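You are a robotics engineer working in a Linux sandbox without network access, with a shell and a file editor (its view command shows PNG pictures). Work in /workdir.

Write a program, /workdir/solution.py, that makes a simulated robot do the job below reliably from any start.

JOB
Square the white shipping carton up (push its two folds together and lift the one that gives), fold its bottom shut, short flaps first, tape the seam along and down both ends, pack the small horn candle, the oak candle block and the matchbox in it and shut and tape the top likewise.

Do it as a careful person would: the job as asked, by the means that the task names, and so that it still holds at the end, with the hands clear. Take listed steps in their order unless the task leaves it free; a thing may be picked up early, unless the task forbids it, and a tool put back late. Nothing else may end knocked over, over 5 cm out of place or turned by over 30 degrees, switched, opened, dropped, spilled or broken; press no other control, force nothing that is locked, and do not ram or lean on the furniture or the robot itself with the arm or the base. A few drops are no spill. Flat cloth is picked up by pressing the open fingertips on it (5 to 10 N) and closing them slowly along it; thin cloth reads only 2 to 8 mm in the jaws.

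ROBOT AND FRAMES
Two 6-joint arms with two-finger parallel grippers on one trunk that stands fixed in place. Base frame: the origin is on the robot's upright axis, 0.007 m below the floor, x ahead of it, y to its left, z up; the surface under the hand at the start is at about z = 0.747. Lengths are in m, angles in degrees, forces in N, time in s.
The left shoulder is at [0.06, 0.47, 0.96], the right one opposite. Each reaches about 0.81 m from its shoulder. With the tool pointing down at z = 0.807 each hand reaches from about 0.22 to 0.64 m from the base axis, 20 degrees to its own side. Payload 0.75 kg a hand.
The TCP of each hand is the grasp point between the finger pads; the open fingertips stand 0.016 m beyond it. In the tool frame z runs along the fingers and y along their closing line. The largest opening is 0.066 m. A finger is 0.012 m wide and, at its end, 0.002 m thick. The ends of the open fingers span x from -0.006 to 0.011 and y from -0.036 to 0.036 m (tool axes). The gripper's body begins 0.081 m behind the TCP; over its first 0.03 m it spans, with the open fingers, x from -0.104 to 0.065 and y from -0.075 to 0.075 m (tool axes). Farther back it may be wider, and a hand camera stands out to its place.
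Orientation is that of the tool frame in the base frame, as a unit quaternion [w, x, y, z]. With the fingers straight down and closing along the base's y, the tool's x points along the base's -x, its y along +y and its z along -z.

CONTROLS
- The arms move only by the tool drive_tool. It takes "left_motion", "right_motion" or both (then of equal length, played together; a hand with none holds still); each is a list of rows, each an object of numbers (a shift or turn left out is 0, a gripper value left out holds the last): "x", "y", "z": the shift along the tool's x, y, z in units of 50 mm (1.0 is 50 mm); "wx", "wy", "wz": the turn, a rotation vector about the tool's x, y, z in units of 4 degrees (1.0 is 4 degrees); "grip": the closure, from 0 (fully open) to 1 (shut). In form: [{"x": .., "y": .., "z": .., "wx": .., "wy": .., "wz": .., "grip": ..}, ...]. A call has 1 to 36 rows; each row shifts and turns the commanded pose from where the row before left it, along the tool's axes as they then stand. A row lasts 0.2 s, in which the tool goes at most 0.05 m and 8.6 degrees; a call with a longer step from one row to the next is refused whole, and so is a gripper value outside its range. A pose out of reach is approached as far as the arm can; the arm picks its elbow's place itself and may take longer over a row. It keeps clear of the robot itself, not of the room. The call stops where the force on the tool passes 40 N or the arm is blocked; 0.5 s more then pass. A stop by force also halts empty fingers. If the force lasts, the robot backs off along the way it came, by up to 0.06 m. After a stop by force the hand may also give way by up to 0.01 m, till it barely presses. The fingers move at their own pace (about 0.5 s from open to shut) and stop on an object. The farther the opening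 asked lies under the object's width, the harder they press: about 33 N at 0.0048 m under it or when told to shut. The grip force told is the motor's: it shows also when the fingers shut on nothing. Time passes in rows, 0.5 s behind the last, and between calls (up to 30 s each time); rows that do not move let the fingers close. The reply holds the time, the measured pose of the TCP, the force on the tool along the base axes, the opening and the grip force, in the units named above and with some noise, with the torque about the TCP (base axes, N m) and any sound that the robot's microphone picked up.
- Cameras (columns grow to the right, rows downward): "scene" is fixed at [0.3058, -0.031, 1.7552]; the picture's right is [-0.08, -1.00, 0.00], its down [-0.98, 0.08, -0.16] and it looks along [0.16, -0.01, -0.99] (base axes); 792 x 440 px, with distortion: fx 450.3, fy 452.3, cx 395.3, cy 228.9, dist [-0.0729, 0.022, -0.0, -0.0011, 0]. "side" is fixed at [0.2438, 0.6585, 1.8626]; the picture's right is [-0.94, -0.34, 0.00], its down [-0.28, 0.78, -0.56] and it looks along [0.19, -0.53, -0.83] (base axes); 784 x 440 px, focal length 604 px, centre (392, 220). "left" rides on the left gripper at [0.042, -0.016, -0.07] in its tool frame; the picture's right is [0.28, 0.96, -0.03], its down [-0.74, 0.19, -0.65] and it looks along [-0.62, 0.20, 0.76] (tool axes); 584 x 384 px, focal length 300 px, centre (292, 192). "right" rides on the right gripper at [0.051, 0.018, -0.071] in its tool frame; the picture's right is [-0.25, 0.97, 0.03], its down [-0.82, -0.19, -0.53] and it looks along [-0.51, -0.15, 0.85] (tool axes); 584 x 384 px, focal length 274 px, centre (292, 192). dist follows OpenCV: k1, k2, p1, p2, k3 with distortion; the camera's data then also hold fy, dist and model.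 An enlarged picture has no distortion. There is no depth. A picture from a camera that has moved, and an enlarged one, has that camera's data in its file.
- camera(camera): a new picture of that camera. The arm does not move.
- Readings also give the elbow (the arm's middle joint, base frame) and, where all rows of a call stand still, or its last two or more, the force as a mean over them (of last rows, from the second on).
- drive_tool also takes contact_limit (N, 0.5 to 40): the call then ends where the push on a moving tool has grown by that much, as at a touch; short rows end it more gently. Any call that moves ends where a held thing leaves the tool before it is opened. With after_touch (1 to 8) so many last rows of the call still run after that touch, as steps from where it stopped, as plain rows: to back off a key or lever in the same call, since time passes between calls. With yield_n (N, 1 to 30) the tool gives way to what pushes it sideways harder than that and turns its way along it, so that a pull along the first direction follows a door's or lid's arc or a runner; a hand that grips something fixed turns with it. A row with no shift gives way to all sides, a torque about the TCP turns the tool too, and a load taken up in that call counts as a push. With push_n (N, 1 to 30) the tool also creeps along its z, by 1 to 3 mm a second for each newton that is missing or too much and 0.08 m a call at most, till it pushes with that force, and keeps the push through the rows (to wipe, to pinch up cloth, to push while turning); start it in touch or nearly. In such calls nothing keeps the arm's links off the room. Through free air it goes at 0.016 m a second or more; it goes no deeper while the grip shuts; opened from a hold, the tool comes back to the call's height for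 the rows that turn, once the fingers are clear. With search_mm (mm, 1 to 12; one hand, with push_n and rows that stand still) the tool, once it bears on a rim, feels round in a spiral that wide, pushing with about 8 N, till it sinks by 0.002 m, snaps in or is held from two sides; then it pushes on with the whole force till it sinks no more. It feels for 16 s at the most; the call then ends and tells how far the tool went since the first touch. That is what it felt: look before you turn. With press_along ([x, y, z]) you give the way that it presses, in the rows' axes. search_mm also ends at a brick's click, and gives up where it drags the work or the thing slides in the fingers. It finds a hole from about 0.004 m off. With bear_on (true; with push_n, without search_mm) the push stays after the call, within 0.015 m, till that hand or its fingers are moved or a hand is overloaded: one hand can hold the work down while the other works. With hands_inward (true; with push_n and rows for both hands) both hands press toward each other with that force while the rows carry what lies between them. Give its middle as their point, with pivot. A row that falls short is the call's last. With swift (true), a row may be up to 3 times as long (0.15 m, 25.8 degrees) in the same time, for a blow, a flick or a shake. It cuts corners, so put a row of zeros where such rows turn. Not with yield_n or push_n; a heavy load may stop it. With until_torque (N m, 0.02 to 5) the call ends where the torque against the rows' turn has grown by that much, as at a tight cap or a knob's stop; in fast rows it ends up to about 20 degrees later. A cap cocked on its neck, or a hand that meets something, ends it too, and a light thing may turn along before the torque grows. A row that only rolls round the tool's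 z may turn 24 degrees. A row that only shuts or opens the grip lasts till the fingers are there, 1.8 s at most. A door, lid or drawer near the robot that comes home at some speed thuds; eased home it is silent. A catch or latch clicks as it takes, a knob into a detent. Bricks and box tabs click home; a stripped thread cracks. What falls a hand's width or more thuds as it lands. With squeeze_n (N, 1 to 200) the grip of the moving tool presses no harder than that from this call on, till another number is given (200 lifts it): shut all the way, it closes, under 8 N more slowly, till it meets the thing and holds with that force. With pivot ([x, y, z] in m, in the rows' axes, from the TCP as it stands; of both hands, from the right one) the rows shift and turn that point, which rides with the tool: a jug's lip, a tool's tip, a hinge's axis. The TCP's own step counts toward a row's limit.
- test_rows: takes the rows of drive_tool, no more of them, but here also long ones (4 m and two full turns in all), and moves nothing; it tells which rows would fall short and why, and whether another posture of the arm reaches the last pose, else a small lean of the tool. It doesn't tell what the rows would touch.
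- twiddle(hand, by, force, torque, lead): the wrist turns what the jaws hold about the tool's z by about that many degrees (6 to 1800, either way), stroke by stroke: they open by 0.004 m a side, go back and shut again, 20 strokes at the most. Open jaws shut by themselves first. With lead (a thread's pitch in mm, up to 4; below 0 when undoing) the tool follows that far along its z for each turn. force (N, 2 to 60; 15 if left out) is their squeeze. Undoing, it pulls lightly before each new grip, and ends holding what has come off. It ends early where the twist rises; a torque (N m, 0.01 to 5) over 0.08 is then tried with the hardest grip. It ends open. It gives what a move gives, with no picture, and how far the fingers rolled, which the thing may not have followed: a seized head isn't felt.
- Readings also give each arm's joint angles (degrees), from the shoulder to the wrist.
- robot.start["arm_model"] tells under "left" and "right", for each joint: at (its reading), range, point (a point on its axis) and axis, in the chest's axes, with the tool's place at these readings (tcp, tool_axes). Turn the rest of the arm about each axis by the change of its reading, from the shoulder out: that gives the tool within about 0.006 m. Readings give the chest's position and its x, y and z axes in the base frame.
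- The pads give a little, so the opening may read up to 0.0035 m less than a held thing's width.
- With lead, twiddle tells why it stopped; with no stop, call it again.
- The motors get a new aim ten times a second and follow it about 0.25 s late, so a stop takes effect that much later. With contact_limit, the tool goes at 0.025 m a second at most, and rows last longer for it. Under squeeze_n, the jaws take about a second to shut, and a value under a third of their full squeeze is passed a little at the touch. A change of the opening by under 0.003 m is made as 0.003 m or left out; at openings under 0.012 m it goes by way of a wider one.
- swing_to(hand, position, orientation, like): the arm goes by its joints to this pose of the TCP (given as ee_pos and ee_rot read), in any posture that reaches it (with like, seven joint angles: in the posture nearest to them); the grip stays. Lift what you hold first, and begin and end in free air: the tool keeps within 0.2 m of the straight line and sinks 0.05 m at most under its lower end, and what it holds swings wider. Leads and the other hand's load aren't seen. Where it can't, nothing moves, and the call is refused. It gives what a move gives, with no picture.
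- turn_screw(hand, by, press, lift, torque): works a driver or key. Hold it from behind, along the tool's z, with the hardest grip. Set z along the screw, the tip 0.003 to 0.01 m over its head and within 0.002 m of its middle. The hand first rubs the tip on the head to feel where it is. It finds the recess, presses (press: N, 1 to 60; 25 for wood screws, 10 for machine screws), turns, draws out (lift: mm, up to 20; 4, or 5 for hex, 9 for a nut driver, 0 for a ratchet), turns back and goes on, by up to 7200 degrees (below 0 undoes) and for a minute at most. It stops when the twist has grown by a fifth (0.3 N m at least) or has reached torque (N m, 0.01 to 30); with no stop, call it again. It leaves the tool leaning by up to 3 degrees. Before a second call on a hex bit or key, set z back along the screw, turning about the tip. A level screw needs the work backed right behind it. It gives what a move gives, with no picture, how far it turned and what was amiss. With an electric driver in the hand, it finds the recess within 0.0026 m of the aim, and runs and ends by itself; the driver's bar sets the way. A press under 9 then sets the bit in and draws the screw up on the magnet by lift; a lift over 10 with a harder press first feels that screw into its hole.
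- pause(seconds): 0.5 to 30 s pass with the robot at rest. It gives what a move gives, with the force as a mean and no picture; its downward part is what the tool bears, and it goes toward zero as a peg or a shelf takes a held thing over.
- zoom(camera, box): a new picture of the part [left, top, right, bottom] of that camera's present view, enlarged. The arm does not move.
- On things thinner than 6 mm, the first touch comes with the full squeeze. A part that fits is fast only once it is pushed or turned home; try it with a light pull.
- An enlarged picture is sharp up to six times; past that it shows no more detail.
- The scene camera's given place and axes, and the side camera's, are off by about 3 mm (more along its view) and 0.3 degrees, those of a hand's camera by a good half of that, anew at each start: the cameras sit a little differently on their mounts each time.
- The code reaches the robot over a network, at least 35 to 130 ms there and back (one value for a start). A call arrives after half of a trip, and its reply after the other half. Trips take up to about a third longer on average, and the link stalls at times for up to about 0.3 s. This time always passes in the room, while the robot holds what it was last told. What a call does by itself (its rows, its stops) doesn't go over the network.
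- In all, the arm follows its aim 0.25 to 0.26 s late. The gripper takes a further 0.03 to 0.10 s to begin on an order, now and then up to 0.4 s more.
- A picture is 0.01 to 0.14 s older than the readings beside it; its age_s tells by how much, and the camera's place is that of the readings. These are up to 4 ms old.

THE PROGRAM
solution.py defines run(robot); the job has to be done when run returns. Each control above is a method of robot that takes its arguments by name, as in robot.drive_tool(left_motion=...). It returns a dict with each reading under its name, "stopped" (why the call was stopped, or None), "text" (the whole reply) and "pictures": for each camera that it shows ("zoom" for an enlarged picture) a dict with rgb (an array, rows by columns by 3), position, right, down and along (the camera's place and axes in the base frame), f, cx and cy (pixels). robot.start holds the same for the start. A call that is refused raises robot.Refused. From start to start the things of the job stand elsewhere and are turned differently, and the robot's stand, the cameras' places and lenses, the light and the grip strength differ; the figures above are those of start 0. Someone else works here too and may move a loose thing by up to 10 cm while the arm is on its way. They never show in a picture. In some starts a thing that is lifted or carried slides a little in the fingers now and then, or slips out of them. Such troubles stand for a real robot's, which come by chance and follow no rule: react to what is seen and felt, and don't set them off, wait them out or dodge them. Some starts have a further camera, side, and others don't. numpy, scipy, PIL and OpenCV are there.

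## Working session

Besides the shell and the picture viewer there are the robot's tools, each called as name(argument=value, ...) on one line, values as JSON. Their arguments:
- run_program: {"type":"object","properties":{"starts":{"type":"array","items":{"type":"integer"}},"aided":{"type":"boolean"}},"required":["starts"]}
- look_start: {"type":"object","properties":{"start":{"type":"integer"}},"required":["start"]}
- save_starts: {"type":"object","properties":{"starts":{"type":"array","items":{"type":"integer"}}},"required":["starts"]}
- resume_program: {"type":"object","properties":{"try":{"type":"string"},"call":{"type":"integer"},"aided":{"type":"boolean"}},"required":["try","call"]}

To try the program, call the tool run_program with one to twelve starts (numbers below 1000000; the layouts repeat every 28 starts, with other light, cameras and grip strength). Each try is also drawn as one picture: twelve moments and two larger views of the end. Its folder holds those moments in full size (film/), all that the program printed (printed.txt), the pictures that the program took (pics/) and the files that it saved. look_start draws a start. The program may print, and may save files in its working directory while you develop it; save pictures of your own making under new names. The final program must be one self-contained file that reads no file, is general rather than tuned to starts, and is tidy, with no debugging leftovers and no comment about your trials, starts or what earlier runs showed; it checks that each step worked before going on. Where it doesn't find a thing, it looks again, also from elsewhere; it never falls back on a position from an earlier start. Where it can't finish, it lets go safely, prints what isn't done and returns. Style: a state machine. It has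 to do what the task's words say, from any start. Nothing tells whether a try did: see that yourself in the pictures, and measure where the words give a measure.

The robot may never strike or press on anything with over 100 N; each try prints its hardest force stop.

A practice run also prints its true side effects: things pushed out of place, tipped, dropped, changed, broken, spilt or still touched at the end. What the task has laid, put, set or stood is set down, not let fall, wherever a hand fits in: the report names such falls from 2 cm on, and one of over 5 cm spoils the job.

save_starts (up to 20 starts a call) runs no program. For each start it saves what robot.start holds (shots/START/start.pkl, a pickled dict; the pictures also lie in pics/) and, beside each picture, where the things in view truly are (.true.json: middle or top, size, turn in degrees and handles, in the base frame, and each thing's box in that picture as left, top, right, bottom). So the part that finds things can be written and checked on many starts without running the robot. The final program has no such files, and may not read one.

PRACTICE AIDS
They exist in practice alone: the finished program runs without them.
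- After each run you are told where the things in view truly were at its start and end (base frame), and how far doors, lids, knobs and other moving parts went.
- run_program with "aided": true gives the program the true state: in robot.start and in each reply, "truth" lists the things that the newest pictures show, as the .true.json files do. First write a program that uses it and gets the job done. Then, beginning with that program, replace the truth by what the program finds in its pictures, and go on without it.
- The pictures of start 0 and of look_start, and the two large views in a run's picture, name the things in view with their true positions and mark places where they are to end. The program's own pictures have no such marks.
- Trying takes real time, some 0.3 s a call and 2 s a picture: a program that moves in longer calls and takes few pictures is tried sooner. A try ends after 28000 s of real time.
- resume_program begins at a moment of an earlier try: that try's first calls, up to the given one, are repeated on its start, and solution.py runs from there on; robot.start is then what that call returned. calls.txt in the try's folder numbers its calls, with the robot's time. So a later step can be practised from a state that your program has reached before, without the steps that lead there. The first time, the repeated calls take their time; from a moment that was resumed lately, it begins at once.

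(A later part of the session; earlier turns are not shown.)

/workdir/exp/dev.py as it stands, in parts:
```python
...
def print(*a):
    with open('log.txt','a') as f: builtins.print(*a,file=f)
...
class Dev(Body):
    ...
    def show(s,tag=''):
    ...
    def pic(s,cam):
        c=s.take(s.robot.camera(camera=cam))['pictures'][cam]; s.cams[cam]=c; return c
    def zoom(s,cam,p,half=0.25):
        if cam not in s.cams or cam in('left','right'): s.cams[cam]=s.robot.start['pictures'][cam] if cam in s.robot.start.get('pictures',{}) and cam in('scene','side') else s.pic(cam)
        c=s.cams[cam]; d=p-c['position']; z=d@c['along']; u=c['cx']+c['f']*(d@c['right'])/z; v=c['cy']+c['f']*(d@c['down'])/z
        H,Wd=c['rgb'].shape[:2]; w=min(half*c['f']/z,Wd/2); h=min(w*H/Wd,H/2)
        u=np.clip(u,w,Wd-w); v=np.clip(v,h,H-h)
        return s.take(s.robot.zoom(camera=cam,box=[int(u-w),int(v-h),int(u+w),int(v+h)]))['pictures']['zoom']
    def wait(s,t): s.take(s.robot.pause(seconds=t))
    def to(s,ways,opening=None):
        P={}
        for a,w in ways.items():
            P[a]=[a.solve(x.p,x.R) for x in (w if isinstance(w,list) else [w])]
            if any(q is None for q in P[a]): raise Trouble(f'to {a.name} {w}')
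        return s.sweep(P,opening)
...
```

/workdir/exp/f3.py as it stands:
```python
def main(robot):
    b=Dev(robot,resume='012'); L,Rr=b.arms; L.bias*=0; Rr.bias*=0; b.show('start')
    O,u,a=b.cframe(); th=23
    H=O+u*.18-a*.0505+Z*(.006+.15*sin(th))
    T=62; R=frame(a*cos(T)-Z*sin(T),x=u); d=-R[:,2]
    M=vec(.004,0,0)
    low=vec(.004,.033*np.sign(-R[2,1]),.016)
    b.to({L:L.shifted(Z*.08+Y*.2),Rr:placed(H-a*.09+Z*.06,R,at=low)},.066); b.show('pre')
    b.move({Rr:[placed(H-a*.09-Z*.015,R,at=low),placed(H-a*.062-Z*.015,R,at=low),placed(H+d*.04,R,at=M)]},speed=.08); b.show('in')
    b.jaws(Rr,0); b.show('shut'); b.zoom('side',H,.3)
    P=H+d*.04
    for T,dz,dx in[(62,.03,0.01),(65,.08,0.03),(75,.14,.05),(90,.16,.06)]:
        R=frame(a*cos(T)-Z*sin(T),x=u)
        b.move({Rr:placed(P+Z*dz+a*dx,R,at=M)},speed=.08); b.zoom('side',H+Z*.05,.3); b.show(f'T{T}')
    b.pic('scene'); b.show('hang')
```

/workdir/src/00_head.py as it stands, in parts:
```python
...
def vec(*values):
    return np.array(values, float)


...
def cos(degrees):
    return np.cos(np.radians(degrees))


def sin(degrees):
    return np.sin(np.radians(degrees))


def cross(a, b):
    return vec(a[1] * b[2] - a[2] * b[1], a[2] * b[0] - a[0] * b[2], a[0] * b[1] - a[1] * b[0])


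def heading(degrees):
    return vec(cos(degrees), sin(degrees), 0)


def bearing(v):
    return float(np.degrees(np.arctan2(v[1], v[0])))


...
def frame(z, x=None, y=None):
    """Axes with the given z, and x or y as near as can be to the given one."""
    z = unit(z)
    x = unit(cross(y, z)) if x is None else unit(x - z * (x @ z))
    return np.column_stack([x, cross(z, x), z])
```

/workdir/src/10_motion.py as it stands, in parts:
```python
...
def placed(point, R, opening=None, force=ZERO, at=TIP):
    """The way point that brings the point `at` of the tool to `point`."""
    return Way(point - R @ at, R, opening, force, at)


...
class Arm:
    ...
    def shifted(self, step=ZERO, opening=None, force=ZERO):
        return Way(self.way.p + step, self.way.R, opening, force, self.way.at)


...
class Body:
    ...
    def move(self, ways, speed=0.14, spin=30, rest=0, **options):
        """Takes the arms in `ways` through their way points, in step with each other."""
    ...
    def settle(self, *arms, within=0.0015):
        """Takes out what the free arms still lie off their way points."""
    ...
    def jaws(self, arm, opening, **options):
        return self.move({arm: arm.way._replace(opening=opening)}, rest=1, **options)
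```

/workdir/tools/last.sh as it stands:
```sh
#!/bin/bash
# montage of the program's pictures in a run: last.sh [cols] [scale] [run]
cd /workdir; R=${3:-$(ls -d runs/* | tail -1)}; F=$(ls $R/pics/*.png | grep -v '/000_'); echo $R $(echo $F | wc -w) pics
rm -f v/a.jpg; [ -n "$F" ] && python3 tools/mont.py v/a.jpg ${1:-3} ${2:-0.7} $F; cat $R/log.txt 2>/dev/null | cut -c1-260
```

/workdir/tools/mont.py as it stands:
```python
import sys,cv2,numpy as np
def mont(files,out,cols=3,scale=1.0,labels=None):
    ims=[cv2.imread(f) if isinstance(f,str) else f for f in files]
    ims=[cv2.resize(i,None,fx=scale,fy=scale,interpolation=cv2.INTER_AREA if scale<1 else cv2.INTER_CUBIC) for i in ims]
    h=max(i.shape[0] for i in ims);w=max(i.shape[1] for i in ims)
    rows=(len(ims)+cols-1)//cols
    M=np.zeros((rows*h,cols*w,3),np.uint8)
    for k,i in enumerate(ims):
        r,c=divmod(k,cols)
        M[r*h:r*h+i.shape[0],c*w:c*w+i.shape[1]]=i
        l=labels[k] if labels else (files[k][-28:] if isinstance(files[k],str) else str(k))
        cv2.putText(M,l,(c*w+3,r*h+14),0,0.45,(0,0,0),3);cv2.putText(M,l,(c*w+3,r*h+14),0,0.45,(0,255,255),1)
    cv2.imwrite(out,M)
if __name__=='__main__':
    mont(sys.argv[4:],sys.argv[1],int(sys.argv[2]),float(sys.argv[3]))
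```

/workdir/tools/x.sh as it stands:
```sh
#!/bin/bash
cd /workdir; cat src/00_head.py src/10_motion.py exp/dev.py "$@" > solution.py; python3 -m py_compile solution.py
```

```bash
cd /workdir && tools/last.sh 4 0.55; tail -1 $(ls -d runs/*|tail -1)/calls.txt
```

```text
runs/018_start72 17 pics
[start] t=49.1 L e=[ 1 -1  3] r=0.1 F=[ 8 -4  1] w=66 R e=[-1 -1 -1] r=0.7 F=[-7 -8 -3] w=2 | c=[0.301, 0.07, 0.909] -86 87 bbf=-3 ftf=2? ltf=-1 lw=21 rbf=-2 rtf=1 
[w] t=61.1 L e=[ 1 -1  3] r=0.1 F=[ 9 -3  1] w=66 R e=[ 0  1 -1] r=0.5 F=[-10 -10  -4] w=2 | c=[0.302, 0.122, 0.909] -86 87 bbf=-3 ftf=2? ltf=-1 lw=21 rbf=-2 rtf=1 
[w] t=71.6 L e=[ 1 -1  3] r=0.1 F=[ 8 -4  1] w=66 R e=[ 0  1 -1] r=0.5 F=[ -8 -10  -5] w=2 | c=[0.302, 0.122, 0.909] -86 87 bbf=-3 ftf=2? ltf=-1 lw=22 rbf=-2 rtf=1 
[w] t=82.2 L e=[ 1 -1  2] r=0.1 F=[ 9 -4  0] w=66 R e=[ 0  1 -1] r=0.5 F=[-9 -9 -4] w=2 | c=[0.302, 0.122, 0.909] -86 87 bbf=-3 ftf=2? ltf=-1 lw=22 rbf=-2 rtf=1 
[0.3613 0.101  1.0209] 94.0 21.599999999999994 0.012 [-0.0039  0.0003 -0.0279]
[pinched] t=89.2 L e=[ 0 -1  2] r=0.2 F=[ 2 -3  1] w=2 R e=[ 0  1 -1] r=0.4 F=[-8 -9 -5] w=2 | c=[0.302, 0.122, 0.909] -86 87 bbf=-3 ftf=1 lbf=-2 ltf=-1 lw=22 rbf=-2 rtf=1 
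[at 60] t=91.4 L e=[-1  0  1] r=0.8 F=[-6 10  0] w=2 R e=[ 0  1 -2] r=0.6 F=[-7 -9 -4] w=2 | c=[0.233, 0.055, 0.909] -85 88 bbf=-2 ftf=1 lbf=2 ltf=-1 lw=58 rbf=-2 rtf=1 
[back] t=93.7 L e=[ 1 -2  1] r=0.4 F=[ 6 -8  3] w=50 R e=[-1  1 -1] r=0.7 F=[-7 -9 -4] w=2 | c=[0.284, 0.113, 0.908] -85 88 bbf=-2 ftf=1 lbf=1 ltf=-1 lw=28 rbf=-1 rtf=1 
[released] t=94.6 L e=[ 0 -1 -2] r=0.4 F=[-8  8 -6] w=50 R e=[-1  1 -1] r=0.7 F=[-7 -8 -4] w=2 | c=[0.284, 0.113, 0.908] -85 88 bbf=-2 ftf=1 lbf=1 ltf=-1 lw=28 rbf=-1 rtf=1 
[5s] t=100.3 L e=[ 0 -1 -1] r=0.4 F=[-7  8 -6] w=50 R e=[-1  1 -1] r=0.7 F=[-7 -8 -5] w=2 | c=[0.284, 0.113, 0.908] -86 88 bbf=-2 ftf=1 lbf=1 ltf=-1 lw=28 rbf=-1 rtf=1 
[15s] t=110.8 L e=[ 0 -1 -1] r=0.4 F=[-7  8 -7] w=50 R e=[-1  1 -1] r=0.7 F=[-7 -9 -6] w=2 | c=[0.285, 0.113, 0.907] -86 88 bbf=-2 ftf=1 lbf=1 ltf=-1 lw=28 rbf=-1 rtf=1 
[0.3605 0.1014 1.0205] 94.0 28.400000000000006 0.012 [-0.0053  0.0002 -0.0295]
[pinched] t=114.6 L e=[ 1 -1  2] r=0.1 F=[ 4 -5  2] w=2 R e=[-1  1 -1] r=0.7 F=[-7 -9 -4] w=2 | c=[0.288, 0.115, 0.907] -86 88 bbf=-2 ftf=1 ltf=-1 lw=27 rbf=-1 rtf=1 
[at 90] t=118.2 L e=[-1  0  1] r=0.8 F=[-6 13 -1] w=2 R e=[ 1  0 -2] r=0.7 F=[-7 -9 -4] w=2 | c=[0.219, -0.022, 0.907] -85 86 bbf=-3 ftf=1 lbf=4 ltf=-1 lw=87 rbf=-1 rtf=1 
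[back] t=120.7 L e=[ 1 -2  1] r=0.3 F=[  6 -10   4] w=50 R e=[ 0  1 -2] r=0.6 F=[-7 -9 -4] w=2 | c=[0.254, 0.083, 0.905] -85 87 bbf=-3 ftf=1 lbf=2 ltf=-1 lw=45 rbf=-1 rtf=1 
[released] t=121.6 L e=[1 0 1] r=0.3 F=[-7  9 -6] w=50 R e=[ 0  1 -2] r=0.6 F=[-7 -7 -4] w=2 | c=[0.254, 0.083, 0.905] -86 87 bbf=-3 ftf=1 lbf=2 ltf=-1 lw=45 rbf=-1 rtf=1 
[5s] t=127.3 L e=[1 0 1] r=0.3 F=[-6  9 -6] w=50 R e=[ 0  1 -2] r=0.6 F=[-6 -7 -4] w=2 | c=[0.255, 0.084, 0.905] -86 87 bbf=-3 ftf=1 lbf=2 ltf=-1 lw=45 rbf=-1 rtf=1 
[15s] t=137.8 L e=[1 0 1] r=0.3 F=[-6  9 -7] w=50 R e=[ 0  1 -2] r=0.6 F=[-6 -8 -4] w=2 | c=[0.255, 0.083, 0.904] -86 87 bbf=-3 ftf=1 lbf=2 ltf=-1 lw=45 rbf=-1 rtf=1 
[0.3616 0.1008 1.0202] 94.0 44.80000000000001 0.012 [-0.0051 -0.0002 -0.0322]
[pinched] t=142.0 L e=[0 0 1] r=0.2 F=[ 6 -8  3] w=2 R e=[ 0  1 -2] r=0.6 F=[-6 -8 -4] w=2 | c=[0.256, 0.085, 0.904] -86 87 bbf=-3 ftf=1 ltf=-1 lw=44 rbf=-1 rtf=1 
[at 90] t=145.6 L e=[-1  0  0] r=0.6 F=[-6 11  0] w=2 R e=[ 1  0 -2] r=0.6 F=[-8 -9 -5] w=2 | c=[0.222, -0.022, 0.904] -85 85 bbf=-4 ftf=1 lbf=4 ltf=-1 lw=88 rbf=-1 rtf=1 
[back] t=178.8 L e=[ 1 -1  1] r=0.2 F=[  5 -11   4] w=50 R e=[ 1  1 -2] r=0.6 F=[-7 -8 -4] w=2 | c=[0.242, 0.064, 0.904] -85 86 bbf=-3 ftf=1 lbf=2 ltf=-1 lw=54 rbf=-1 rtf=1 
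[released] t=179.8 L e=[ 0  1 -1] r=0.5 F=[-4  7 -5] w=50 R e=[ 1  1 -2] r=0.6 F=[-8 -9 -4] w=2 | c=[0.242, 0.064, 0.904] -86 86 bbf=-3 ftf=1 lbf=2 ltf=-1 lw=54 rbf=-1 rtf=1 
[5s] t=185.4 L e=[0 1 0] r=0.4 F=[-6  7 -5] w=50 R e=[ 1  1 -2] r=0.6 F=[-7 -9 -5] w=2 | c=[0.242, 0.064, 0.903] -86 86 bbf=-3 ftf=1 lbf=2 ltf=-1 lw=54 rbf=-1 rtf=1 
[15s] t=196.0 L e=[0 1 0] r=0.5 F=[-5  8 -6] w=50 R e=[ 1  1 -2] r=0.6 F=[-6 -9 -4] w=2 | c=[0.242, 0.064, 0.903] -86 86 bbf=-3 ftf=1 lbf=2 ltf=-1 lw=54 rbf=-1 rtf=1 
[0.362  0.1006 1.0203] 94.0 53.599999999999994 0.012 [-0.0047  0.0002 -0.0333]
[pinched] t=199.7 L e=[ 1 -1  2] r=0.1 F=[  6 -10   3] w=2 R e=[ 1  1 -2] r=0.6 F=[-7 -9 -4] w=2 | c=[0.242, 0.065, 0.903] -86 86 bbf=-3 ftf=1 ltf=-1 lw=54 rbf=-1 rtf=1 
[at 120] t=203.3 L e=[-1  0  1] r=0.9 F=[-7 16 -2] w=2 R e=[ 2  0 -2] r=0.6 F=[-7 -9 -2] w=2 | c=[0.25, -0.096, 0.903] -85 81 bbf=-7 ftf=1 lbf=8 ltf=-1 lw=117 rbf=-1 rtf=1 
[back] t=205.8 L e=[ 1 -1  1] r=0.4 F=[  6 -12   3] w=50 R e=[ 1  0 -2] r=0.6 F=[-7 -8 -5] w=2 | c=[0.223, 0.014, 0.903] -85 86 bbf=-4 ftf=1 lbf=3 ltf=-1 lw=74 rbf=-1 rtf=1 
[released] t=206.7 L e=[ 1 -1  0] r=0.3 F=[-7 10 -7] w=50 R e=[ 1  1 -2] r=0.6 F=[-6 -8 -3] w=2 | c=[0.227, 0.035, 0.905] -85 87 bbf=-3 ftf=1 lbf=1 ltf=-1 lw=66 rbf=-1 rtf=1 
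[5s] t=212.4 L e=[ 1 -1  0] r=0.4 F=[-7 11 -6] w=50 R e=[ 1  1 -2] r=0.6 F=[-6 -8 -3] w=2 | c=[0.228, 0.036, 0.905] -86 87 bbf=-3 ftf=1 lbf=1 ltf=-1 lw=66 rbf=-1 rtf=1 
[15s] t=222.9 L e=[ 1 -1  0] r=0.4 F=[-8 12 -7] w=50 R e=[ 1  1 -2] r=0.6 F=[-7 -7 -4] w=2 | c=[0.228, 0.036, 0.905] -86 87 bbf=-3 ftf=1 lbf=1 ltf=-1 lw=66 rbf=-1 rtf=1 
[0.3622 0.1008 1.02  ] 94.0 65.7 0.012 [-0.0048  0.0002 -0.033 ]
[pinched] t=227.5 L e=[-1  0  2] r=0.0 F=[ 6 -9  3] w=2 R e=[ 1  1 -2] r=0.6 F=[-7 -7 -3] w=2 | c=[0.228, 0.036, 0.905] -86 87 bbf=-3 ftf=1 lbf=2 ltf=-1 lw=66 rbf=-1 rtf=1 
  ! 231.1 left hand out of reach, approached as far as the arm can: row 15 (row 15: the arm would meet the other arm; short by 0.007 m and 6.0 degrees)
[at 145] t=232.7 L e=[-1  0  1] r=0.3 F=[-9 16  0] w=2 R e=[0 0 0] r=0.2 F=[-1 -3 -1] w=2 | c=[0.284, -0.132, 0.907] -85 80 bbf=-9 ftf=1 lbf=10 ltf=-1 lw=135 rbf=-1 
  ! 234.1 left hand out of reach, approached as far as the arm can: row 1 (row 1: the arm would meet the other arm; short by 0.005 m and 3.0 degrees)
[back] t=235.7 L e=[0 2 0] r=0.6 F=[-3  5 -4] w=50 R e=[0 0 0] r=0.1 F=[-1 -2  0] w=2 | c=[0.247, -0.1, 0.915] -85 87 bbf=-3 ftf=1 lbf=6 ltf=-1 lw=119 rbf=-1 
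[released] t=236.8 L e=[  0   2 -13] r=2.3 F=[-14  23 -21] w=50 R e=[ 3  2 11] r=1.9 F=[ 0 -3  7] w=2 | c=[0.226, -0.005, 0.92] -86 87 bbf=-2 ftf=1 ltf=-1 lw=84 rbf=-1 
[5s] t=242.5 L e=[  0   2 -13] r=2.3 F=[-13  24 -21] w=50 R e=[ 3  2 11] r=2.0 F=[-1 -3  6] w=2 | c=[0.227, -0.005, 0.919] -87 86 bbf=-2 ftf=1 ltf=-1 lw=84 rbf=-1 
[15s] t=253.0 L e=[  0   2 -13] r=2.3 F=[-12  24 -22] w=50 R e=[ 3  2 11] r=2.0 F=[ 1 -2  7] w=2 | c=[0.227, -0.005, 0.919] -87 86 bbf=-2 ftf=1 ltf=-1 lw=84 rbf=-1 
115 253.0 s pause
```

```bash
cd /workdir
grep -n "222.9" runs/018*/calls.txt; cat >> exp/dev.py <<'E'
M=vec(.004,0,0)
def tube(b,cam='scene'):
    """standing tube: centre, u (left->right along long walls), wall angle, up sign"""
    if cam: b.pic(cam)
    T=b.things; cen=lambda n: vec(*T[n]['centre']); ok=lambda n: n in T and T[n]['at']>=b.clock-.01
    u=heading(T['c']['yaw'])
    th=[180-T[n]['now'] if n=='back wall' else T[n]['now'] for n in('back wall','left wall','right wall') if ok(n)][0]
    c=[(cen(p)+cen(q))/2 for p,q in(('c','back wall'),('left wall','right wall')) if ok(p) and ok(q)][0]
    return c,u,th
E
cat > exp/f6.py <<'E'
def main(robot):
    b=Dev(robot,resume='018'); L,Rr=b.arms; b.show('start')
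    c,u,th=tube(b); TZ=.747
    b.move({L:L.shifted(Y*.08)})
    b.move({Rr:[Rr.shifted(vec(.39,-.04,c[2])-c),Rr.shifted(vec(.39,-.04,TZ+.128)-c)]},speed=.08); b.show('down')
    b.jaws(Rr,.02); b.move({Rr:Rr.shifted(Z*.06)}); c,u,th=tube(b); b.show('free'); print(c,th)
    def ways(th,z,o=None):
        d=heading(bearing(-u)+th)
        return {h:placed(c*vec(1,1,0)+u*.112*h.sign+Z*(TZ+z),frame(-Z,x=d),o,at=M) for h in b.arms}
    def seq(a,e,z,o=None): 
        W=[ways(t,z,o) for t in np.linspace(a,e,6)]; return {h:[w[h] for w in W] for h in b.arms}
    b.to(ways(th,.28),.025); b.settle(L,Rr); b.move(ways(th,.228),speed=.06); b.move(ways(th,.228,0),rest=1); b.show('pinched')
    b.move(seq(th,158,.232)); b.pic('scene'); b.show('158'); b.wait(2)
    b.move(seq(158,90,.232)); b.move(ways(90,.228)); b.move(ways(90,.228,.05),rest=1); b.move(ways(90,.28)); c,u,th=tube(b); b.show('released'); print(c,th)
    b.pic('side')
E
tools/x.sh exp/f6.py
```

```text
100:100 222.9 s pause
```

resume_program(try="018_start72", call=100, aided=true)

```text
start 72: the program ran to its end; ended at 253 s after 21 calls; force stops 0; side effects: none; picture: runs/019_start72/film.png
truly, at the start (base frame, m): white shipping carton middle [0.413, -0.042, 0.749], turned -86.0 degrees; small horn candle middle [0.347, 0.204, 0.761], turned 101.0 degrees; white shipping carton inside top [0.369, -0.044, 0.826], turned -86.0 degrees; oak candle block middle [0.468, 0.191, 0.767], turned 91.0 degrees; matchbox middle [0.601, 0.223, 0.758], turned -92.0 degrees; white shipping carton left bottom flap middle [0.326, -0.012, 0.756], turned to 0.0 degrees (shut 90.0, open 0.0); white shipping carton front bottom flap middle [0.325, -0.047, 0.749], turned to 0.0 degrees (shut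 90.0, open 0.0); folded blue t-shirt middle [0.407, 0.388, 0.779], turned -87.0 degrees; white shipping carton back bottom flap middle [0.334, -0.197, 0.759], turned to 0.0 degrees (shut 90.0, open 0.0); white shipping carton left wall middle [0.411, -0.007, 0.756], turned to 2.0 degrees (shut 90.0, open 0.0); folded blue t-shirt middle [0.417, 0.392, 0.758], turned -90.0 degrees; white shipping carton back wall middle [0.423, -0.191, 0.759], turned to 178.0 degrees (shut 90.0, open 0.0); white shipping carton left top flap middle [0.496, -0.001, 0.756], turned to 0.0 degrees (shut 90.0, open 0.0); white shipping carton front top flap middle [0.502, -0.036, 0.749], turned to 0.0 degrees (shut 90.0, open 0.0); white shipping carton back top flap middle [0.512, -0.185, 0.759], turned to 0.0 degrees (shut 90.0, open 0.0)
truly, at the end (base frame, m): white shipping carton middle [0.309, -0.048, 0.874], turned -87.0 degrees; small horn candle middle [0.347, 0.204, 0.761], turned 101.0 degrees; white shipping carton inside top [0.386, -0.045, 0.919], turned -87.0 degrees; oak candle block middle [0.468, 0.191, 0.767], turned 91.0 degrees; matchbox middle [0.601, 0.223, 0.758], turned -92.0 degrees; white shipping carton right bottom flap middle [0.392, -0.158, 0.959], turned to -0.2 degrees (shut 90.0, open 0.0); white shipping carton left bottom flap middle [0.381, 0.066, 0.959], turned to 0.1 degrees (shut 90.0, open 0.0); white shipping carton back bottom flap middle [0.463, -0.044, 0.963], turned to 0.3 degrees (shut 90.0, open 0.0); white shipping carton front bottom flap middle [0.309, -0.048, 0.963], turned to -0.4 degrees (shut 90.0, open 0.0); white shipping carton right wall middle [0.392, -0.158, 0.874], turned to 88.7 degrees (shut 90.0, open 0.0); white shipping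 carton left wall middle [0.381, 0.066, 0.874], turned to 88.7 degrees (shut 90.0, open 0.0); white shipping carton back wall middle [0.463, -0.044, 0.874], turned to 91.3 degrees (shut 90.0, open 0.0); white shipping carton right top flap middle [0.392, -0.157, 0.789], turned to 0.9 degrees (shut 90.0, open 0.0); white shipping carton left top flap middle [0.381, 0.066, 0.789], turned to -1.2 degrees (shut 90.0, open 0.0); white shipping carton back top flap middle [0.463, -0.044, 0.785], turned to -0.2 degrees (shut 90.0, open 0.0); white shipping carton front top flap middle [0.31, -0.048, 0.785], turned to 1.3 degrees (shut 90.0, open 0.0)
truly, parts that move: white shipping carton left bottom flap turns from 90 (shut) to 0 (open) degrees: 0 at the start, -1.8 to 8.1 on the way, 0.1 at the end; white shipping carton front bottom flap turns from 90 (shut) to 0 (open) degrees: 0 at the start, -0.4 to 0.1 on the way, -0.4 at the end; white shipping carton back bottom flap turns from 90 (shut) to 0 (open) degrees: 0 at the start, -7.2 to 0.3 on the way, 0.3 at the end; white shipping carton left wall turns from 90 (shut) to 0 (open) degrees: 2 at the start, 2 to 135 on the way, 88.7 at the end; white shipping carton back wall turns from 90 (shut) to 0 (open) degrees: 178 at the start, 45 to 178 on the way, 91.3 at the end; white shipping carton left top flap turns from 90 (shut) to 0 (open) degrees: 0 at the start, -1.2 to 0 on the way, -1.2 at the end; white shipping carton front top flap turns from 90 (shut) to 0 (open) degrees: 0 at the start, 0 to 1.4 on the way, 1.3 at the end; white shipping carton back top flap turns from 90 (shut) to 0 (open) degrees: 0 at the start, -0.9 to 0 on the way, -0.2 at the end
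```

```bash
cd /workdir && cat > tools/last.sh <<'E'
#!/bin/bash
# montage of the last N program pictures in a run: last.sh [cols] [scale] [N] [run]
cd /workdir; R=${4:-$(ls -d runs/* | tail -1)}; F=$(ls $R/pics/*.png | grep -v '/000_' | tail -${3:-6}); echo $R $(echo $F | wc -w) pics
rm -f v/a.jpg; [ -n "$F" ] && python3 tools/mont.py v/a.jpg ${1:-3} ${2:-0.7} $F; cat $R/log.txt 2>/dev/null | cut -c1-240; tail -1 $R/calls.txt
E
tools/last.sh 2 0.8 4
```

```text
runs/019_start72 4 pics
[start] t=223.2 L e=[2 0 1] r=0.3 F=[-7 11 -6] w=50 R e=[ 1  1 -2] r=0.6 F=[-6 -6 -4] w=2 | c=[0.228, 0.034, 0.904] -86 87 bbf=-3 ftf=1 lbf=1 ltf=-1 lw=66 rbf=-1 rtf=1 
[down] t=227.1 L e=[ 3 -2  2] r=0.2 F=[  6 -10   4] w=50 R e=[ 2 -3  2] r=0.2 F=[1 0 3] w=2 | c=[0.315, -0.016, 0.882] -86 90 ftf=1 lbf=1 ltf=-1 lw=66 rbf=-1 rtf=1 
[free] t=229.9 L e=[ 3 -2  2] r=0.2 F=[ 6 -9  5] w=50 R e=[ 1 -2  1] r=0.3 F=[-12  -8  -6] w=20 | c=[0.316, -0.018, 0.874] -88 90 ftf=1 lbf=1 ltf=-1 lw=65 rbf=-1 rtf=1 
[ 0.3875 -0.0465  0.874 ] 65.4
[pinched] t=238.5 L e=[-2  2  0] r=0.4 F=[ 12 -16   3] w=2 R e=[0 0 2] r=0.4 F=[4 1 5] w=2 | c=[0.316, -0.018, 0.874] -88 90 ftf=1 ltf=-1 lw=65 rtf=1 
[158] t=243.2 L e=[-21 -12  -1] r=4.0 F=[  6 -18   3] w=5 R e=[ 9 -3  1] r=2.3 F=[ 6  4 -2] w=5 | c=[0.336, -0.114, 0.877] -81 90 ftf=1 lbf=2 ltf=-1 lw=135 rbf=2 
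[released] t=253.2 L e=[-4 -1  1] r=0.7 F=[-13  15  -7] w=50 R e=[ 0 -1 -1] r=0.2 F=[ 1  1 -4] w=50 | c=[0.309, -0.048, 0.874] -87 90 ftf=1 ltf=-1 lw=89 
[ 0.386 -0.046  0.874] 88.7
121 253.3 s camera
```

View /workdir/v/a.jpg

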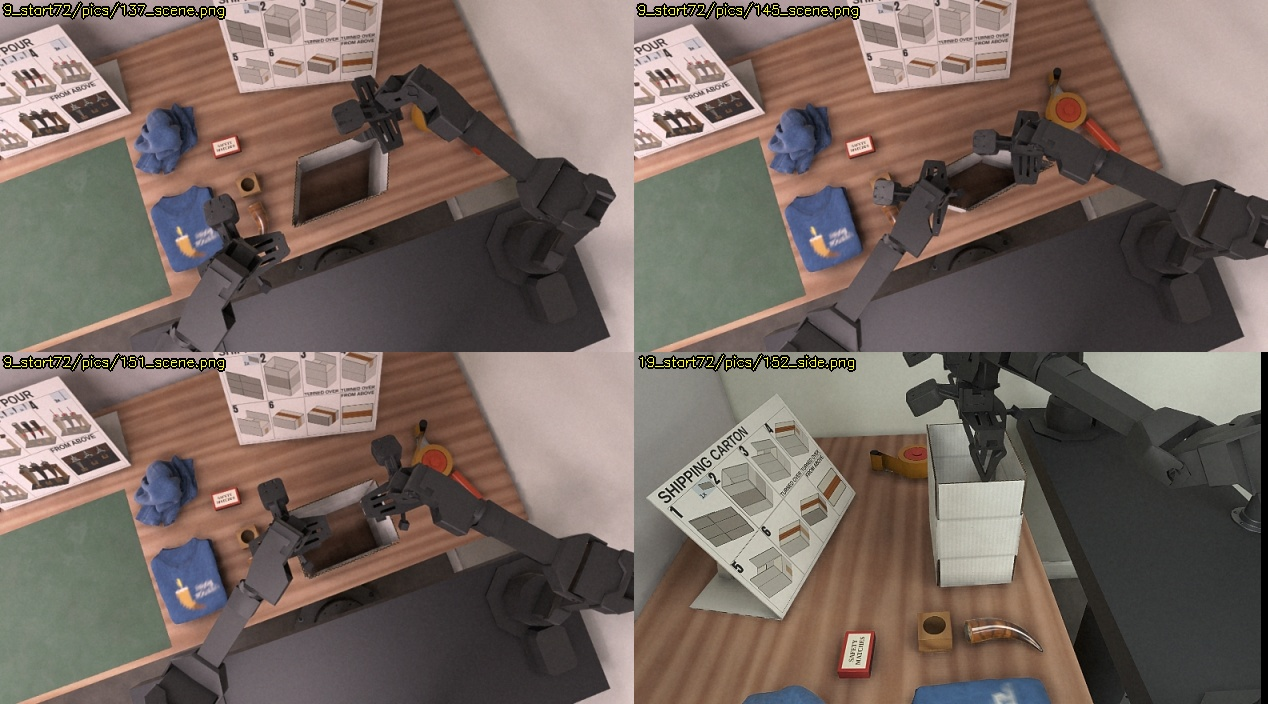

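```bash
cd /workdir
cat > exp/f7.py <<'E'
def main(robot):
    b=Dev(robot,resume='019'); L,Rr=b.arms; L.bias*=0; Rr.bias*=0; b.show('start')
    c,u,th=tube(b); a=cross(Z,u); T=vec(.004,0,.016)
    def ways(f,r=.055,up=0):
        W={}
        for h in b.arms:
            o=u*h.sign; H=c+o*.11+Z*.0465; d=Z*cos(f)-o*sin(f); n=o*cos(f)+Z*sin(f)
            W[h]=placed(H+d*r+n*.005+Z*up,frame(-Z*cos(28)-o*sin(28),x=-a),0,at=T)
        return W
    def seq(fs,**k): return {h:[ways(f,**k)[h] for f in fs] for h in b.arms}
    b.move(ways(-15,up=.05)); b.move(ways(-15)); b.settle(L,Rr); b.pic('scene')
    for f in(10,30,60,90): b.move(seq([f-10,f]),speed=.05); b.show(f'f{f}')
    b.zoom('scene',c,.25)
    b.move(seq([70,50,30,10]),speed=.05); b.show('rel'); b.wait(5); b.show('5s')
    b.move(seq([30,50,70,90]),speed=.05); b.wait(20); b.show('held')
    b.move(seq([70,50,30,10]),speed=.05); b.show('rel')
    b.move(seq([30,50,70,90,110],r=.04),speed=.05); b.show('110')
    b.move(seq([70,50,30]),speed=.05); b.show('rel')
    b.move(seq([30,50,70,90,110,125],r=.03),speed=.05); b.show('125'); b.zoom('scene',c,.25)
    b.move(seq([70,50,30]),speed=.05); b.show('rel')
    b.move(ways(30,up=.08)); b.zoom('scene',c,.25); b.zoom('side',c,.25); b.show('end')
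E
tools/x.sh exp/f7.py
```

```text
(no output)
```

resume_program(try="019_start72", call=121, aided=true)

```text
start 72: the program ran to its end; ended at 307 s after 25 calls; force stops 0; side effects: none; picture: runs/020_start72/film.png
truly, at the start (base frame, m): white shipping carton middle [0.413, -0.042, 0.749], turned -86.0 degrees; small horn candle middle [0.347, 0.204, 0.761], turned 101.0 degrees; white shipping carton inside top [0.369, -0.044, 0.826], turned -86.0 degrees; oak candle block middle [0.468, 0.191, 0.767], turned 91.0 degrees; matchbox middle [0.601, 0.223, 0.758], turned -92.0 degrees; white shipping carton left bottom flap middle [0.326, -0.012, 0.756], turned to 0.0 degrees (shut 90.0, open 0.0); white shipping carton front bottom flap middle [0.325, -0.047, 0.749], turned to 0.0 degrees (shut 90.0, open 0.0); folded blue t-shirt middle [0.407, 0.388, 0.779], turned -87.0 degrees; white shipping carton back bottom flap middle [0.334, -0.197, 0.759], turned to 0.0 degrees (shut 90.0, open 0.0); white shipping carton left wall middle [0.411, -0.007, 0.756], turned to 2.0 degrees (shut 90.0, open 0.0); folded blue t-shirt middle [0.417, 0.392, 0.758], turned -90.0 degrees; white shipping carton back wall middle [0.423, -0.191, 0.759], turned to 178.0 degrees (shut 90.0, open 0.0); white shipping carton left top flap middle [0.496, -0.001, 0.756], turned to 0.0 degrees (shut 90.0, open 0.0); white shipping carton front top flap middle [0.502, -0.036, 0.749], turned to 0.0 degrees (shut 90.0, open 0.0); white shipping carton back top flap middle [0.512, -0.185, 0.759], turned to 0.0 degrees (shut 90.0, open 0.0)
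truly, at the end (base frame, m): white shipping carton middle [0.316, -0.051, 0.874], turned -86.0 degrees; small horn candle middle [0.347, 0.204, 0.761], turned 101.0 degrees; white shipping carton inside top [0.393, -0.046, 0.919], turned -86.0 degrees; oak candle block middle [0.468, 0.191, 0.767], turned 91.0 degrees; matchbox middle [0.601, 0.223, 0.758], turned -92.0 degrees; white shipping carton left bottom flap middle [0.387, 0.033, 0.944], turned to 52.9 degrees (shut 90.0, open 0.0); white shipping carton right bottom flap middle [0.4, -0.129, 0.943], turned to 54.8 degrees (shut 90.0, open 0.0); white shipping carton front bottom flap middle [0.316, -0.052, 0.963], turned to -0.4 degrees (shut 90.0, open 0.0); white shipping carton back bottom flap middle [0.47, -0.045, 0.963], turned to 0.3 degrees (shut 90.0, open 0.0); white shipping carton left wall middle [0.385, 0.063, 0.874], turned to 88.1 degrees (shut 90.0, open 0.0); white shipping carton right wall middle [0.401, -0.16, 0.874], turned to 88.1 degrees (shut 90.0, open 0.0); white shipping carton back wall middle [0.47, -0.045, 0.874], turned to 91.9 degrees (shut 90.0, open 0.0); white shipping carton left top flap middle [0.385, 0.064, 0.789], turned to -1.2 degrees (shut 90.0, open 0.0); white shipping carton right top flap middle [0.401, -0.159, 0.789], turned to 0.9 degrees (shut 90.0, open 0.0); white shipping carton front top flap middle [0.317, -0.051, 0.785], turned to 0.4 degrees (shut 90.0, open 0.0); white shipping carton back top flap middle [0.469, -0.045, 0.785], turned to 1.3 degrees (shut 90.0, open 0.0)
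truly, parts that move: white shipping carton left bottom flap turns from 90 (shut) to 0 (open) degrees: 0 at the start, -0.9 to 103.4 on the way, 52.9 at the end; white shipping carton front bottom flap turns from 90 (shut) to 0 (open) degrees: 0 at the start, -0.4 to 0 on the way, -0.4 at the end; white shipping carton back bottom flap turns from 90 (shut) to 0 (open) degrees: 0 at the start, -3.2 to 0.3 on the way, 0.3 at the end; white shipping carton left wall turns from 90 (shut) to 0 (open) degrees: 2 at the start, 2 to 135 on the way, 88.1 at the end; white shipping carton back wall turns from 90 (shut) to 0 (open) degrees: 178 at the start, 45 to 178 on the way, 91.9 at the end; white shipping carton left top flap turns from 90 (shut) to 0 (open) degrees: 0 at the start, -1.2 to 0 on the way, -1.2 at the end; white shipping carton front top flap turns from 90 (shut) to 0 (open) degrees: 0 at the start, 0 to 2.1 on the way, 0.4 at the end; white shipping carton back top flap turns from 90 (shut) to 0 (open) degrees: 0 at the start, -0.8 to 2.5 on the way, 1.3 at the end
```

```bash
cd /workdir && tools/last.sh 2 0.8 4
```

```text
runs/020_start72 4 pics
[start] t=253.3 L e=[-4 -1  2] r=0.7 F=[-13  15  -7] w=50 R e=[-1 -2 -1] r=0.3 F=[ 1  1 -4] w=50 | c=[0.309, -0.048, 0.874] -87 90 ftf=1 ltf=-1 lw=89 
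[f10] t=259.0 L e=[ 1  5 -1] r=0.6 F=[-9 10  0] w=0 R e=[ 2 -2  1] r=0.4 F=[-8 -9  0] w=0 | c=[0.312, -0.047, 0.874] -87 90 ftf=1 lbf=6 ltf=-1 lw=89 rbf=6 
[f30] t=260.0 L e=[6 9 0] r=1.0 F=[-9 14  0] w=0 R e=[ 5 -7  3] r=0.6 F=[ -7 -10   1] w=0 | c=[0.316, -0.048, 0.874] -88 90 btf=2 lbf=22 ltf=-1 lw=90 rbf=21 
[f60] t=261.2 L e=[7 7 1] r=1.0 F=[-8 12  1] w=0 R e=[ 5 -5  5] r=0.7 F=[-6 -9  1] w=0 | c=[0.316, -0.049, 0.874] -88 90 btf=2 lbf=54 ltf=-1 lw=91 rbf=52 
[f90] t=262.4 L e=[6 6 7] r=1.1 F=[3 1 6] w=0 R e=[ 5 -3  7] r=1.0 F=[ 1 -2  8] w=0 | c=[0.316, -0.049, 0.874] -88 90 btf=2 ftf=1 lbf=81 ltf=-1 lw=91 rbf=81 
[rel] t=264.6 L e=[ 0  0 -1] r=0.2 F=[  8 -10   0] w=0 R e=[1 2 2] r=0.8 F=[8 7 0] w=0 | c=[0.312, -0.049, 0.874] -87 90 ftf=2 lbf=40 ltf=-1 lw=90 rbf=40 
[5s] t=270.2 L e=[0 0 0] r=0.2 F=[ 10 -10   2] w=0 R e=[0 2 2] r=0.9 F=[9 8 0] w=0 | c=[0.312, -0.049, 0.874] -87 90 ftf=2 lbf=40 ltf=-1 lw=90 rbf=40 
[held] t=292.9 L e=[3 3 9] r=0.8 F=[1 1 7] w=0 R e=[3 0 5] r=0.9 F=[ 0 -2  5] w=0 | c=[0.315, -0.049, 0.874] -87 90 btf=2 lbf=79 ltf=-1 lw=90 rbf=84 
[rel] t=295.1 L e=[0 0 0] r=0.2 F=[  9 -11   1] w=0 R e=[-1  3  3] r=0.8 F=[8 6 1] w=0 | c=[0.313, -0.049, 0.874] -87 90 ftf=1 lbf=45 ltf=-1 lw=89 rbf=49 
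[110] t=297.9 L e=[2 1 9] r=0.9 F=[1 0 9] w=0 R e=[3 2 9] r=1.1 F=[2 0 7] w=0 | c=[0.317, -0.05, 0.874] -87 90 btf=2 lbf=94 ltf=-1 lw=90 rbf=95 
[rel] t=300.1 L e=[-1 -2  1] r=0.2 F=[  9 -12   0] w=0 R e=[0 1 2] r=0.6 F=[ 8  7 -1] w=0 | c=[0.315, -0.05, 0.874] -87 90 btf=1 ftf=1 lbf=49 ltf=-1 lw=89 rbf=51 
[125] t=303.1 L e=[ 1 -1 10] r=1.0 F=[ 1 -1  9] w=0 R e=[4 2 9] r=1.6 F=[2 1 8] w=0 | c=[0.318, -0.05, 0.874] -86 90 btf=2 lbf=102 ltf=-1 lw=88 rbf=104 
[rel] t=305.6 L e=[ 1 -2 -1] r=0.2 F=[  8 -10   0] w=0 R e=[0 5 3] r=0.6 F=[8 8 0] w=0 | c=[0.316, -0.051, 0.874] -86 90 btf=1 lbf=53 ltf=-1 lw=88 rbf=55 
[end] t=306.8 L e=[ 1 -1 -6] r=0.4 F=[-4  3 -5] w=0 R e=[-3  4  2] r=0.7 F=[ 0  1 -4] w=0 | c=[0.316, -0.051, 0.874] -86 90 btf=1 lbf=53 ltf=-1 lw=88 rbf=55 
146 306.9 s zoom
```

View /workdir/v/a.jpg

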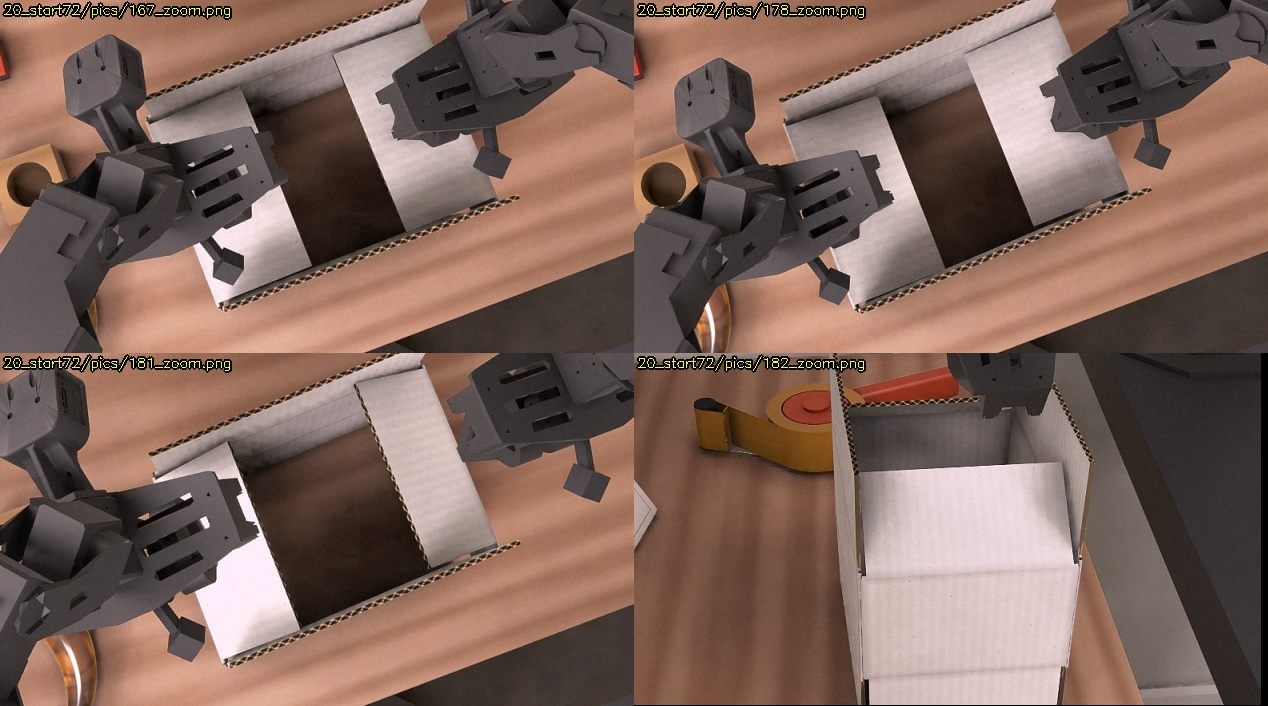

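```bash
cd /workdir
cat > exp/f8.py <<'E'
def main(robot):
    b=Dev(robot,resume='020'); L,Rr=b.arms; L.bias*=0; Rr.bias*=0; b.show('start')
    c,u,th=tube(b); a=cross(Z,u); T=vec(.004,0,.016)
    def ways(f,r=.06,up=0,out=0):
        W={}
        for h in b.arms:
            o=a*h.sign; H=c+o*.075+Z*.0505+u*h.sign*(.008+out); d=Z*cos(f)-o*sin(f); n=o*cos(f)+Z*sin(f)
            W[h]=placed(H+d*r+n*.006+Z*up,frame(-Z*cos(48)-u*h.sign*sin(48),x=-a),0,at=T,force=-n*max(f,0)/90*4)
        return W
    def seq(fs,**k): return {h:[ways(f,**k)[h] for f in fs] for h in b.arms}
    b.move(ways(-20,up=.05,out=.03)); b.move(ways(-20)); b.pic('scene'); b.show('pre')
    for f in(10,20,30,45,60,75,90): 
        b.move(seq([f-5,f]),speed=.05); b.show(f'f{f}')
        if f in(30,90): b.zoom('scene',c,.25); b.zoom('side',c+Z*.05,.2)
    b.wait(2)
    b.move(seq([70,50,30,10]),speed=.05); b.show('rel')
    b.move(ways(10,up=.05,out=.1)); b.zoom('scene',c,.25); b.zoom('side',c,.25); b.show('end')
E
tools/x.sh exp/f8.py
```

```text
(no output)
```

resume_program(try="020_start72", call=146, aided=true)

```text
start 72: the program ran to its end; ended at 331 s after 26 calls; force stops 2, the hardest at 40 N; side effects: none; picture: runs/021_start72/film.png
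truly, at the start (base frame, m): white shipping carton middle [0.413, -0.042, 0.749], turned -86.0 degrees; small horn candle middle [0.347, 0.204, 0.761], turned 101.0 degrees; white shipping carton inside top [0.369, -0.044, 0.826], turned -86.0 degrees; oak candle block middle [0.468, 0.191, 0.767], turned 91.0 degrees; matchbox middle [0.601, 0.223, 0.758], turned -92.0 degrees; white shipping carton left bottom flap middle [0.326, -0.012, 0.756], turned to 0.0 degrees (shut 90.0, open 0.0); white shipping carton front bottom flap middle [0.325, -0.047, 0.749], turned to 0.0 degrees (shut 90.0, open 0.0); folded blue t-shirt middle [0.407, 0.388, 0.779], turned -87.0 degrees; white shipping carton back bottom flap middle [0.334, -0.197, 0.759], turned to 0.0 degrees (shut 90.0, open 0.0); white shipping carton left wall middle [0.411, -0.007, 0.756], turned to 2.0 degrees (shut 90.0, open 0.0); folded blue t-shirt middle [0.417, 0.392, 0.758], turned -90.0 degrees; white shipping carton back wall middle [0.423, -0.191, 0.759], turned to 178.0 degrees (shut 90.0, open 0.0); white shipping carton left top flap middle [0.496, -0.001, 0.756], turned to 0.0 degrees (shut 90.0, open 0.0); white shipping carton front top flap middle [0.502, -0.036, 0.749], turned to 0.0 degrees (shut 90.0, open 0.0); white shipping carton back top flap middle [0.512, -0.185, 0.759], turned to 0.0 degrees (shut 90.0, open 0.0)
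truly, at the end (base frame, m): white shipping carton middle [0.325, -0.007, 0.874], turned -115.0 degrees; small horn candle middle [0.347, 0.204, 0.761], turned 101.0 degrees; white shipping carton inside top [0.394, -0.04, 0.919], turned -115.0 degrees; oak candle block middle [0.468, 0.191, 0.767], turned 91.0 degrees; matchbox middle [0.601, 0.223, 0.758], turned -92.0 degrees; white shipping carton front bottom flap middle [0.326, -0.007, 0.963], turned to 1.3 degrees (shut 90.0, open 0.0); white shipping carton back bottom flap middle [0.462, -0.075, 0.963], turned to 1.3 degrees (shut 90.0, open 0.0); white shipping carton left bottom flap middle [0.429, 0.033, 0.944], turned to 52.8 degrees (shut 90.0, open 0.0); white shipping carton right bottom flap middle [0.36, -0.114, 0.943], turned to 54.6 degrees (shut 90.0, open 0.0); white shipping carton back wall middle [0.463, -0.075, 0.874], turned to 90.9 degrees (shut 90.0, open 0.0); white shipping carton left wall middle [0.442, 0.06, 0.874], turned to 89.1 degrees (shut 90.0, open 0.0); white shipping carton right wall middle [0.346, -0.142, 0.874], turned to 89.1 degrees (shut 90.0, open 0.0); white shipping carton front top flap middle [0.325, -0.007, 0.785], turned to 0.1 degrees (shut 90.0, open 0.0); white shipping carton back top flap middle [0.463, -0.075, 0.785], turned to 0.6 degrees (shut 90.0, open 0.0); white shipping carton left top flap middle [0.442, 0.061, 0.789], turned to -1.1 degrees (shut 90.0, open 0.0); white shipping carton right top flap middle [0.346, -0.141, 0.789], turned to 0.9 degrees (shut 90.0, open 0.0)
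truly, parts that move: white shipping carton left bottom flap turns from 90 (shut) to 0 (open) degrees: 0 at the start, 0 to 103.4 on the way, 52.8 at the end; white shipping carton front bottom flap turns from 90 (shut) to 0 (open) degrees: 0 at the start, -0.4 to 4.6 on the way, 1.3 at the end; white shipping carton back bottom flap turns from 90 (shut) to 0 (open) degrees: 0 at the start, 0 to 4.5 on the way, 1.3 at the end; white shipping carton left wall turns from 90 (shut) to 0 (open) degrees: 2 at the start, 2 to 90.7 on the way, 89.1 at the end; white shipping carton back wall turns from 90 (shut) to 0 (open) degrees: 178 at the start, 89.3 to 178 on the way, 90.9 at the end; white shipping carton left top flap turns from 90 (shut) to 0 (open) degrees: 0 at the start, -1.2 to 0 on the way, -1.1 at the end; white shipping carton front top flap turns from 90 (shut) to 0 (open) degrees: 0 at the start, -1.8 to 2.1 on the way, 0.1 at the end; white shipping carton back top flap turns from 90 (shut) to 0 (open) degrees: 0 at the start, -0.2 to 2.9 on the way, 0.6 at the end
```

```bash
cd /workdir && tools/last.sh 2 0.8 6
```

```text
runs/021_start72 6 pics
[start] t=306.9 L e=[ 1 -1 -5] r=0.4 F=[-5  4 -5] w=0 R e=[-3  4  3] r=0.9 F=[ 0  0 -4] w=0 | c=[0.316, -0.051, 0.874] -86 90 btf=1 lbf=53 ltf=-1 lw=88 rbf=55 
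[pre] t=310.0 L e=[-3  1  1] r=0.4 F=[-6  9  1] w=0 R e=[-2 -1  3] r=0.2 F=[0 0 3] w=0 | c=[0.317, -0.052, 0.874] -86 90 btf=1 lbf=53 ltf=-1 lw=88 rbf=55 
[f10] t=311.5 L e=[-13  -2  -1] r=1.6 F=[-14  12   0] w=0 R e=[ 12 -12  -1] r=1.8 F=[18  7  1] w=0 | c=[0.32, -0.045, 0.874] -97 90 bbf=4 fbf=4 lbf=53 ltf=-1 lw=90 rbf=55 
[f20] t=312.4 L e=[-21  -6   1] r=2.3 F=[-16  13   1] w=0 R e=[ 22 -21   1] r=3.4 F=[20  3  2] w=0 | c=[0.321, -0.048, 0.874] -99 90 bbf=4 fbf=4 lbf=53 ltf=-1 lw=90 rbf=55 
[f30] t=313.4 L e=[-28 -10   5] r=3.1 F=[-18  15   3] w=0 R e=[ 30 -25   2] r=4.4 F=[23  4  2] w=0 | c=[0.319, -0.05, 0.874] -105 90 bbf=4 btf=1 fbf=4 lbf=53 ltf=-1 lw=90 rbf=55 
[f45] t=314.8 L e=[-40 -17  13] r=4.5 F=[-23  17  11] w=0 R e=[ 43 -34  10] r=6.5 F=[27  2  6] w=0 | c=[0.32, -0.056, 0.874] -106 90 bbf=4 btf=1 fbf=4 lbf=53 ltf=-1 lw=90 rbf=55 
[f60] t=316.0 L e=[-48 -22  25] r=6.0 F=[-28  22  18] w=0 R e=[ 55 -41  22] r=8.8 F=[28  0 12] w=0 | c=[0.322, -0.059, 0.874] -108 90 bbf=4 btf=1 fbf=5 lbf=53 ltf=-1 lw=90 rbf=55 
STOPPED 316.9 stopped in row 2 (left hand): the force on the tool passed its limit at 40 N (the readings are from after the stop); the commanded pose is now the measured one
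[f75] t=318.5 L e=[0 0 0] r=0.1 F=[-6  6  1] w=0 R e=[0 0 0] r=0.1 F=[ 1  2 -1] w=0 | c=[0.323, -0.059, 0.874] -108 90 bbf=4 btf=1 fbf=4 lbf=53 ltf=-1 lw=90 rbf=55 
STOPPED 320.9 stopped in row 10 (left hand): the force on the tool passed its limit at 40 N (the readings are from after the stop); the commanded pose is now the measured one
[f90] t=322.5 L e=[-2  1 -1] r=0.7 F=[-4  4  1] w=0 R e=[1 1 0] r=0.4 F=[4 2 4] w=0 | c=[0.326, -0.061, 0.874] -109 90 bbf=3 btf=2 fbf=4 ftf=-1 lbf=53 ltf=-1 lw=90 rbf=55 
[rel] t=329.4 L e=[-9 -3 -1] r=1.3 F=[  5 -10  -1] w=0 R e=[ 13 -14  -1] r=2.3 F=[-7 -8 -3] w=0 | c=[0.318, -0.038, 0.885] -104 92 bbf=4 fbf=4 lbf=53 ltf=-1 lw=90 rbf=55 
[end] t=330.7 L e=[ 5  0 -1] r=0.3 F=[ 7 -9  2] w=0 R e=[ 0 -1  1] r=0.0 F=[11  6  1] w=0 | c=[0.325, -0.007, 0.874] -115 90 bbf=1 fbf=1 lbf=53 ltf=-1 lw=89 rbf=55 
172 330.9 s zoom
```

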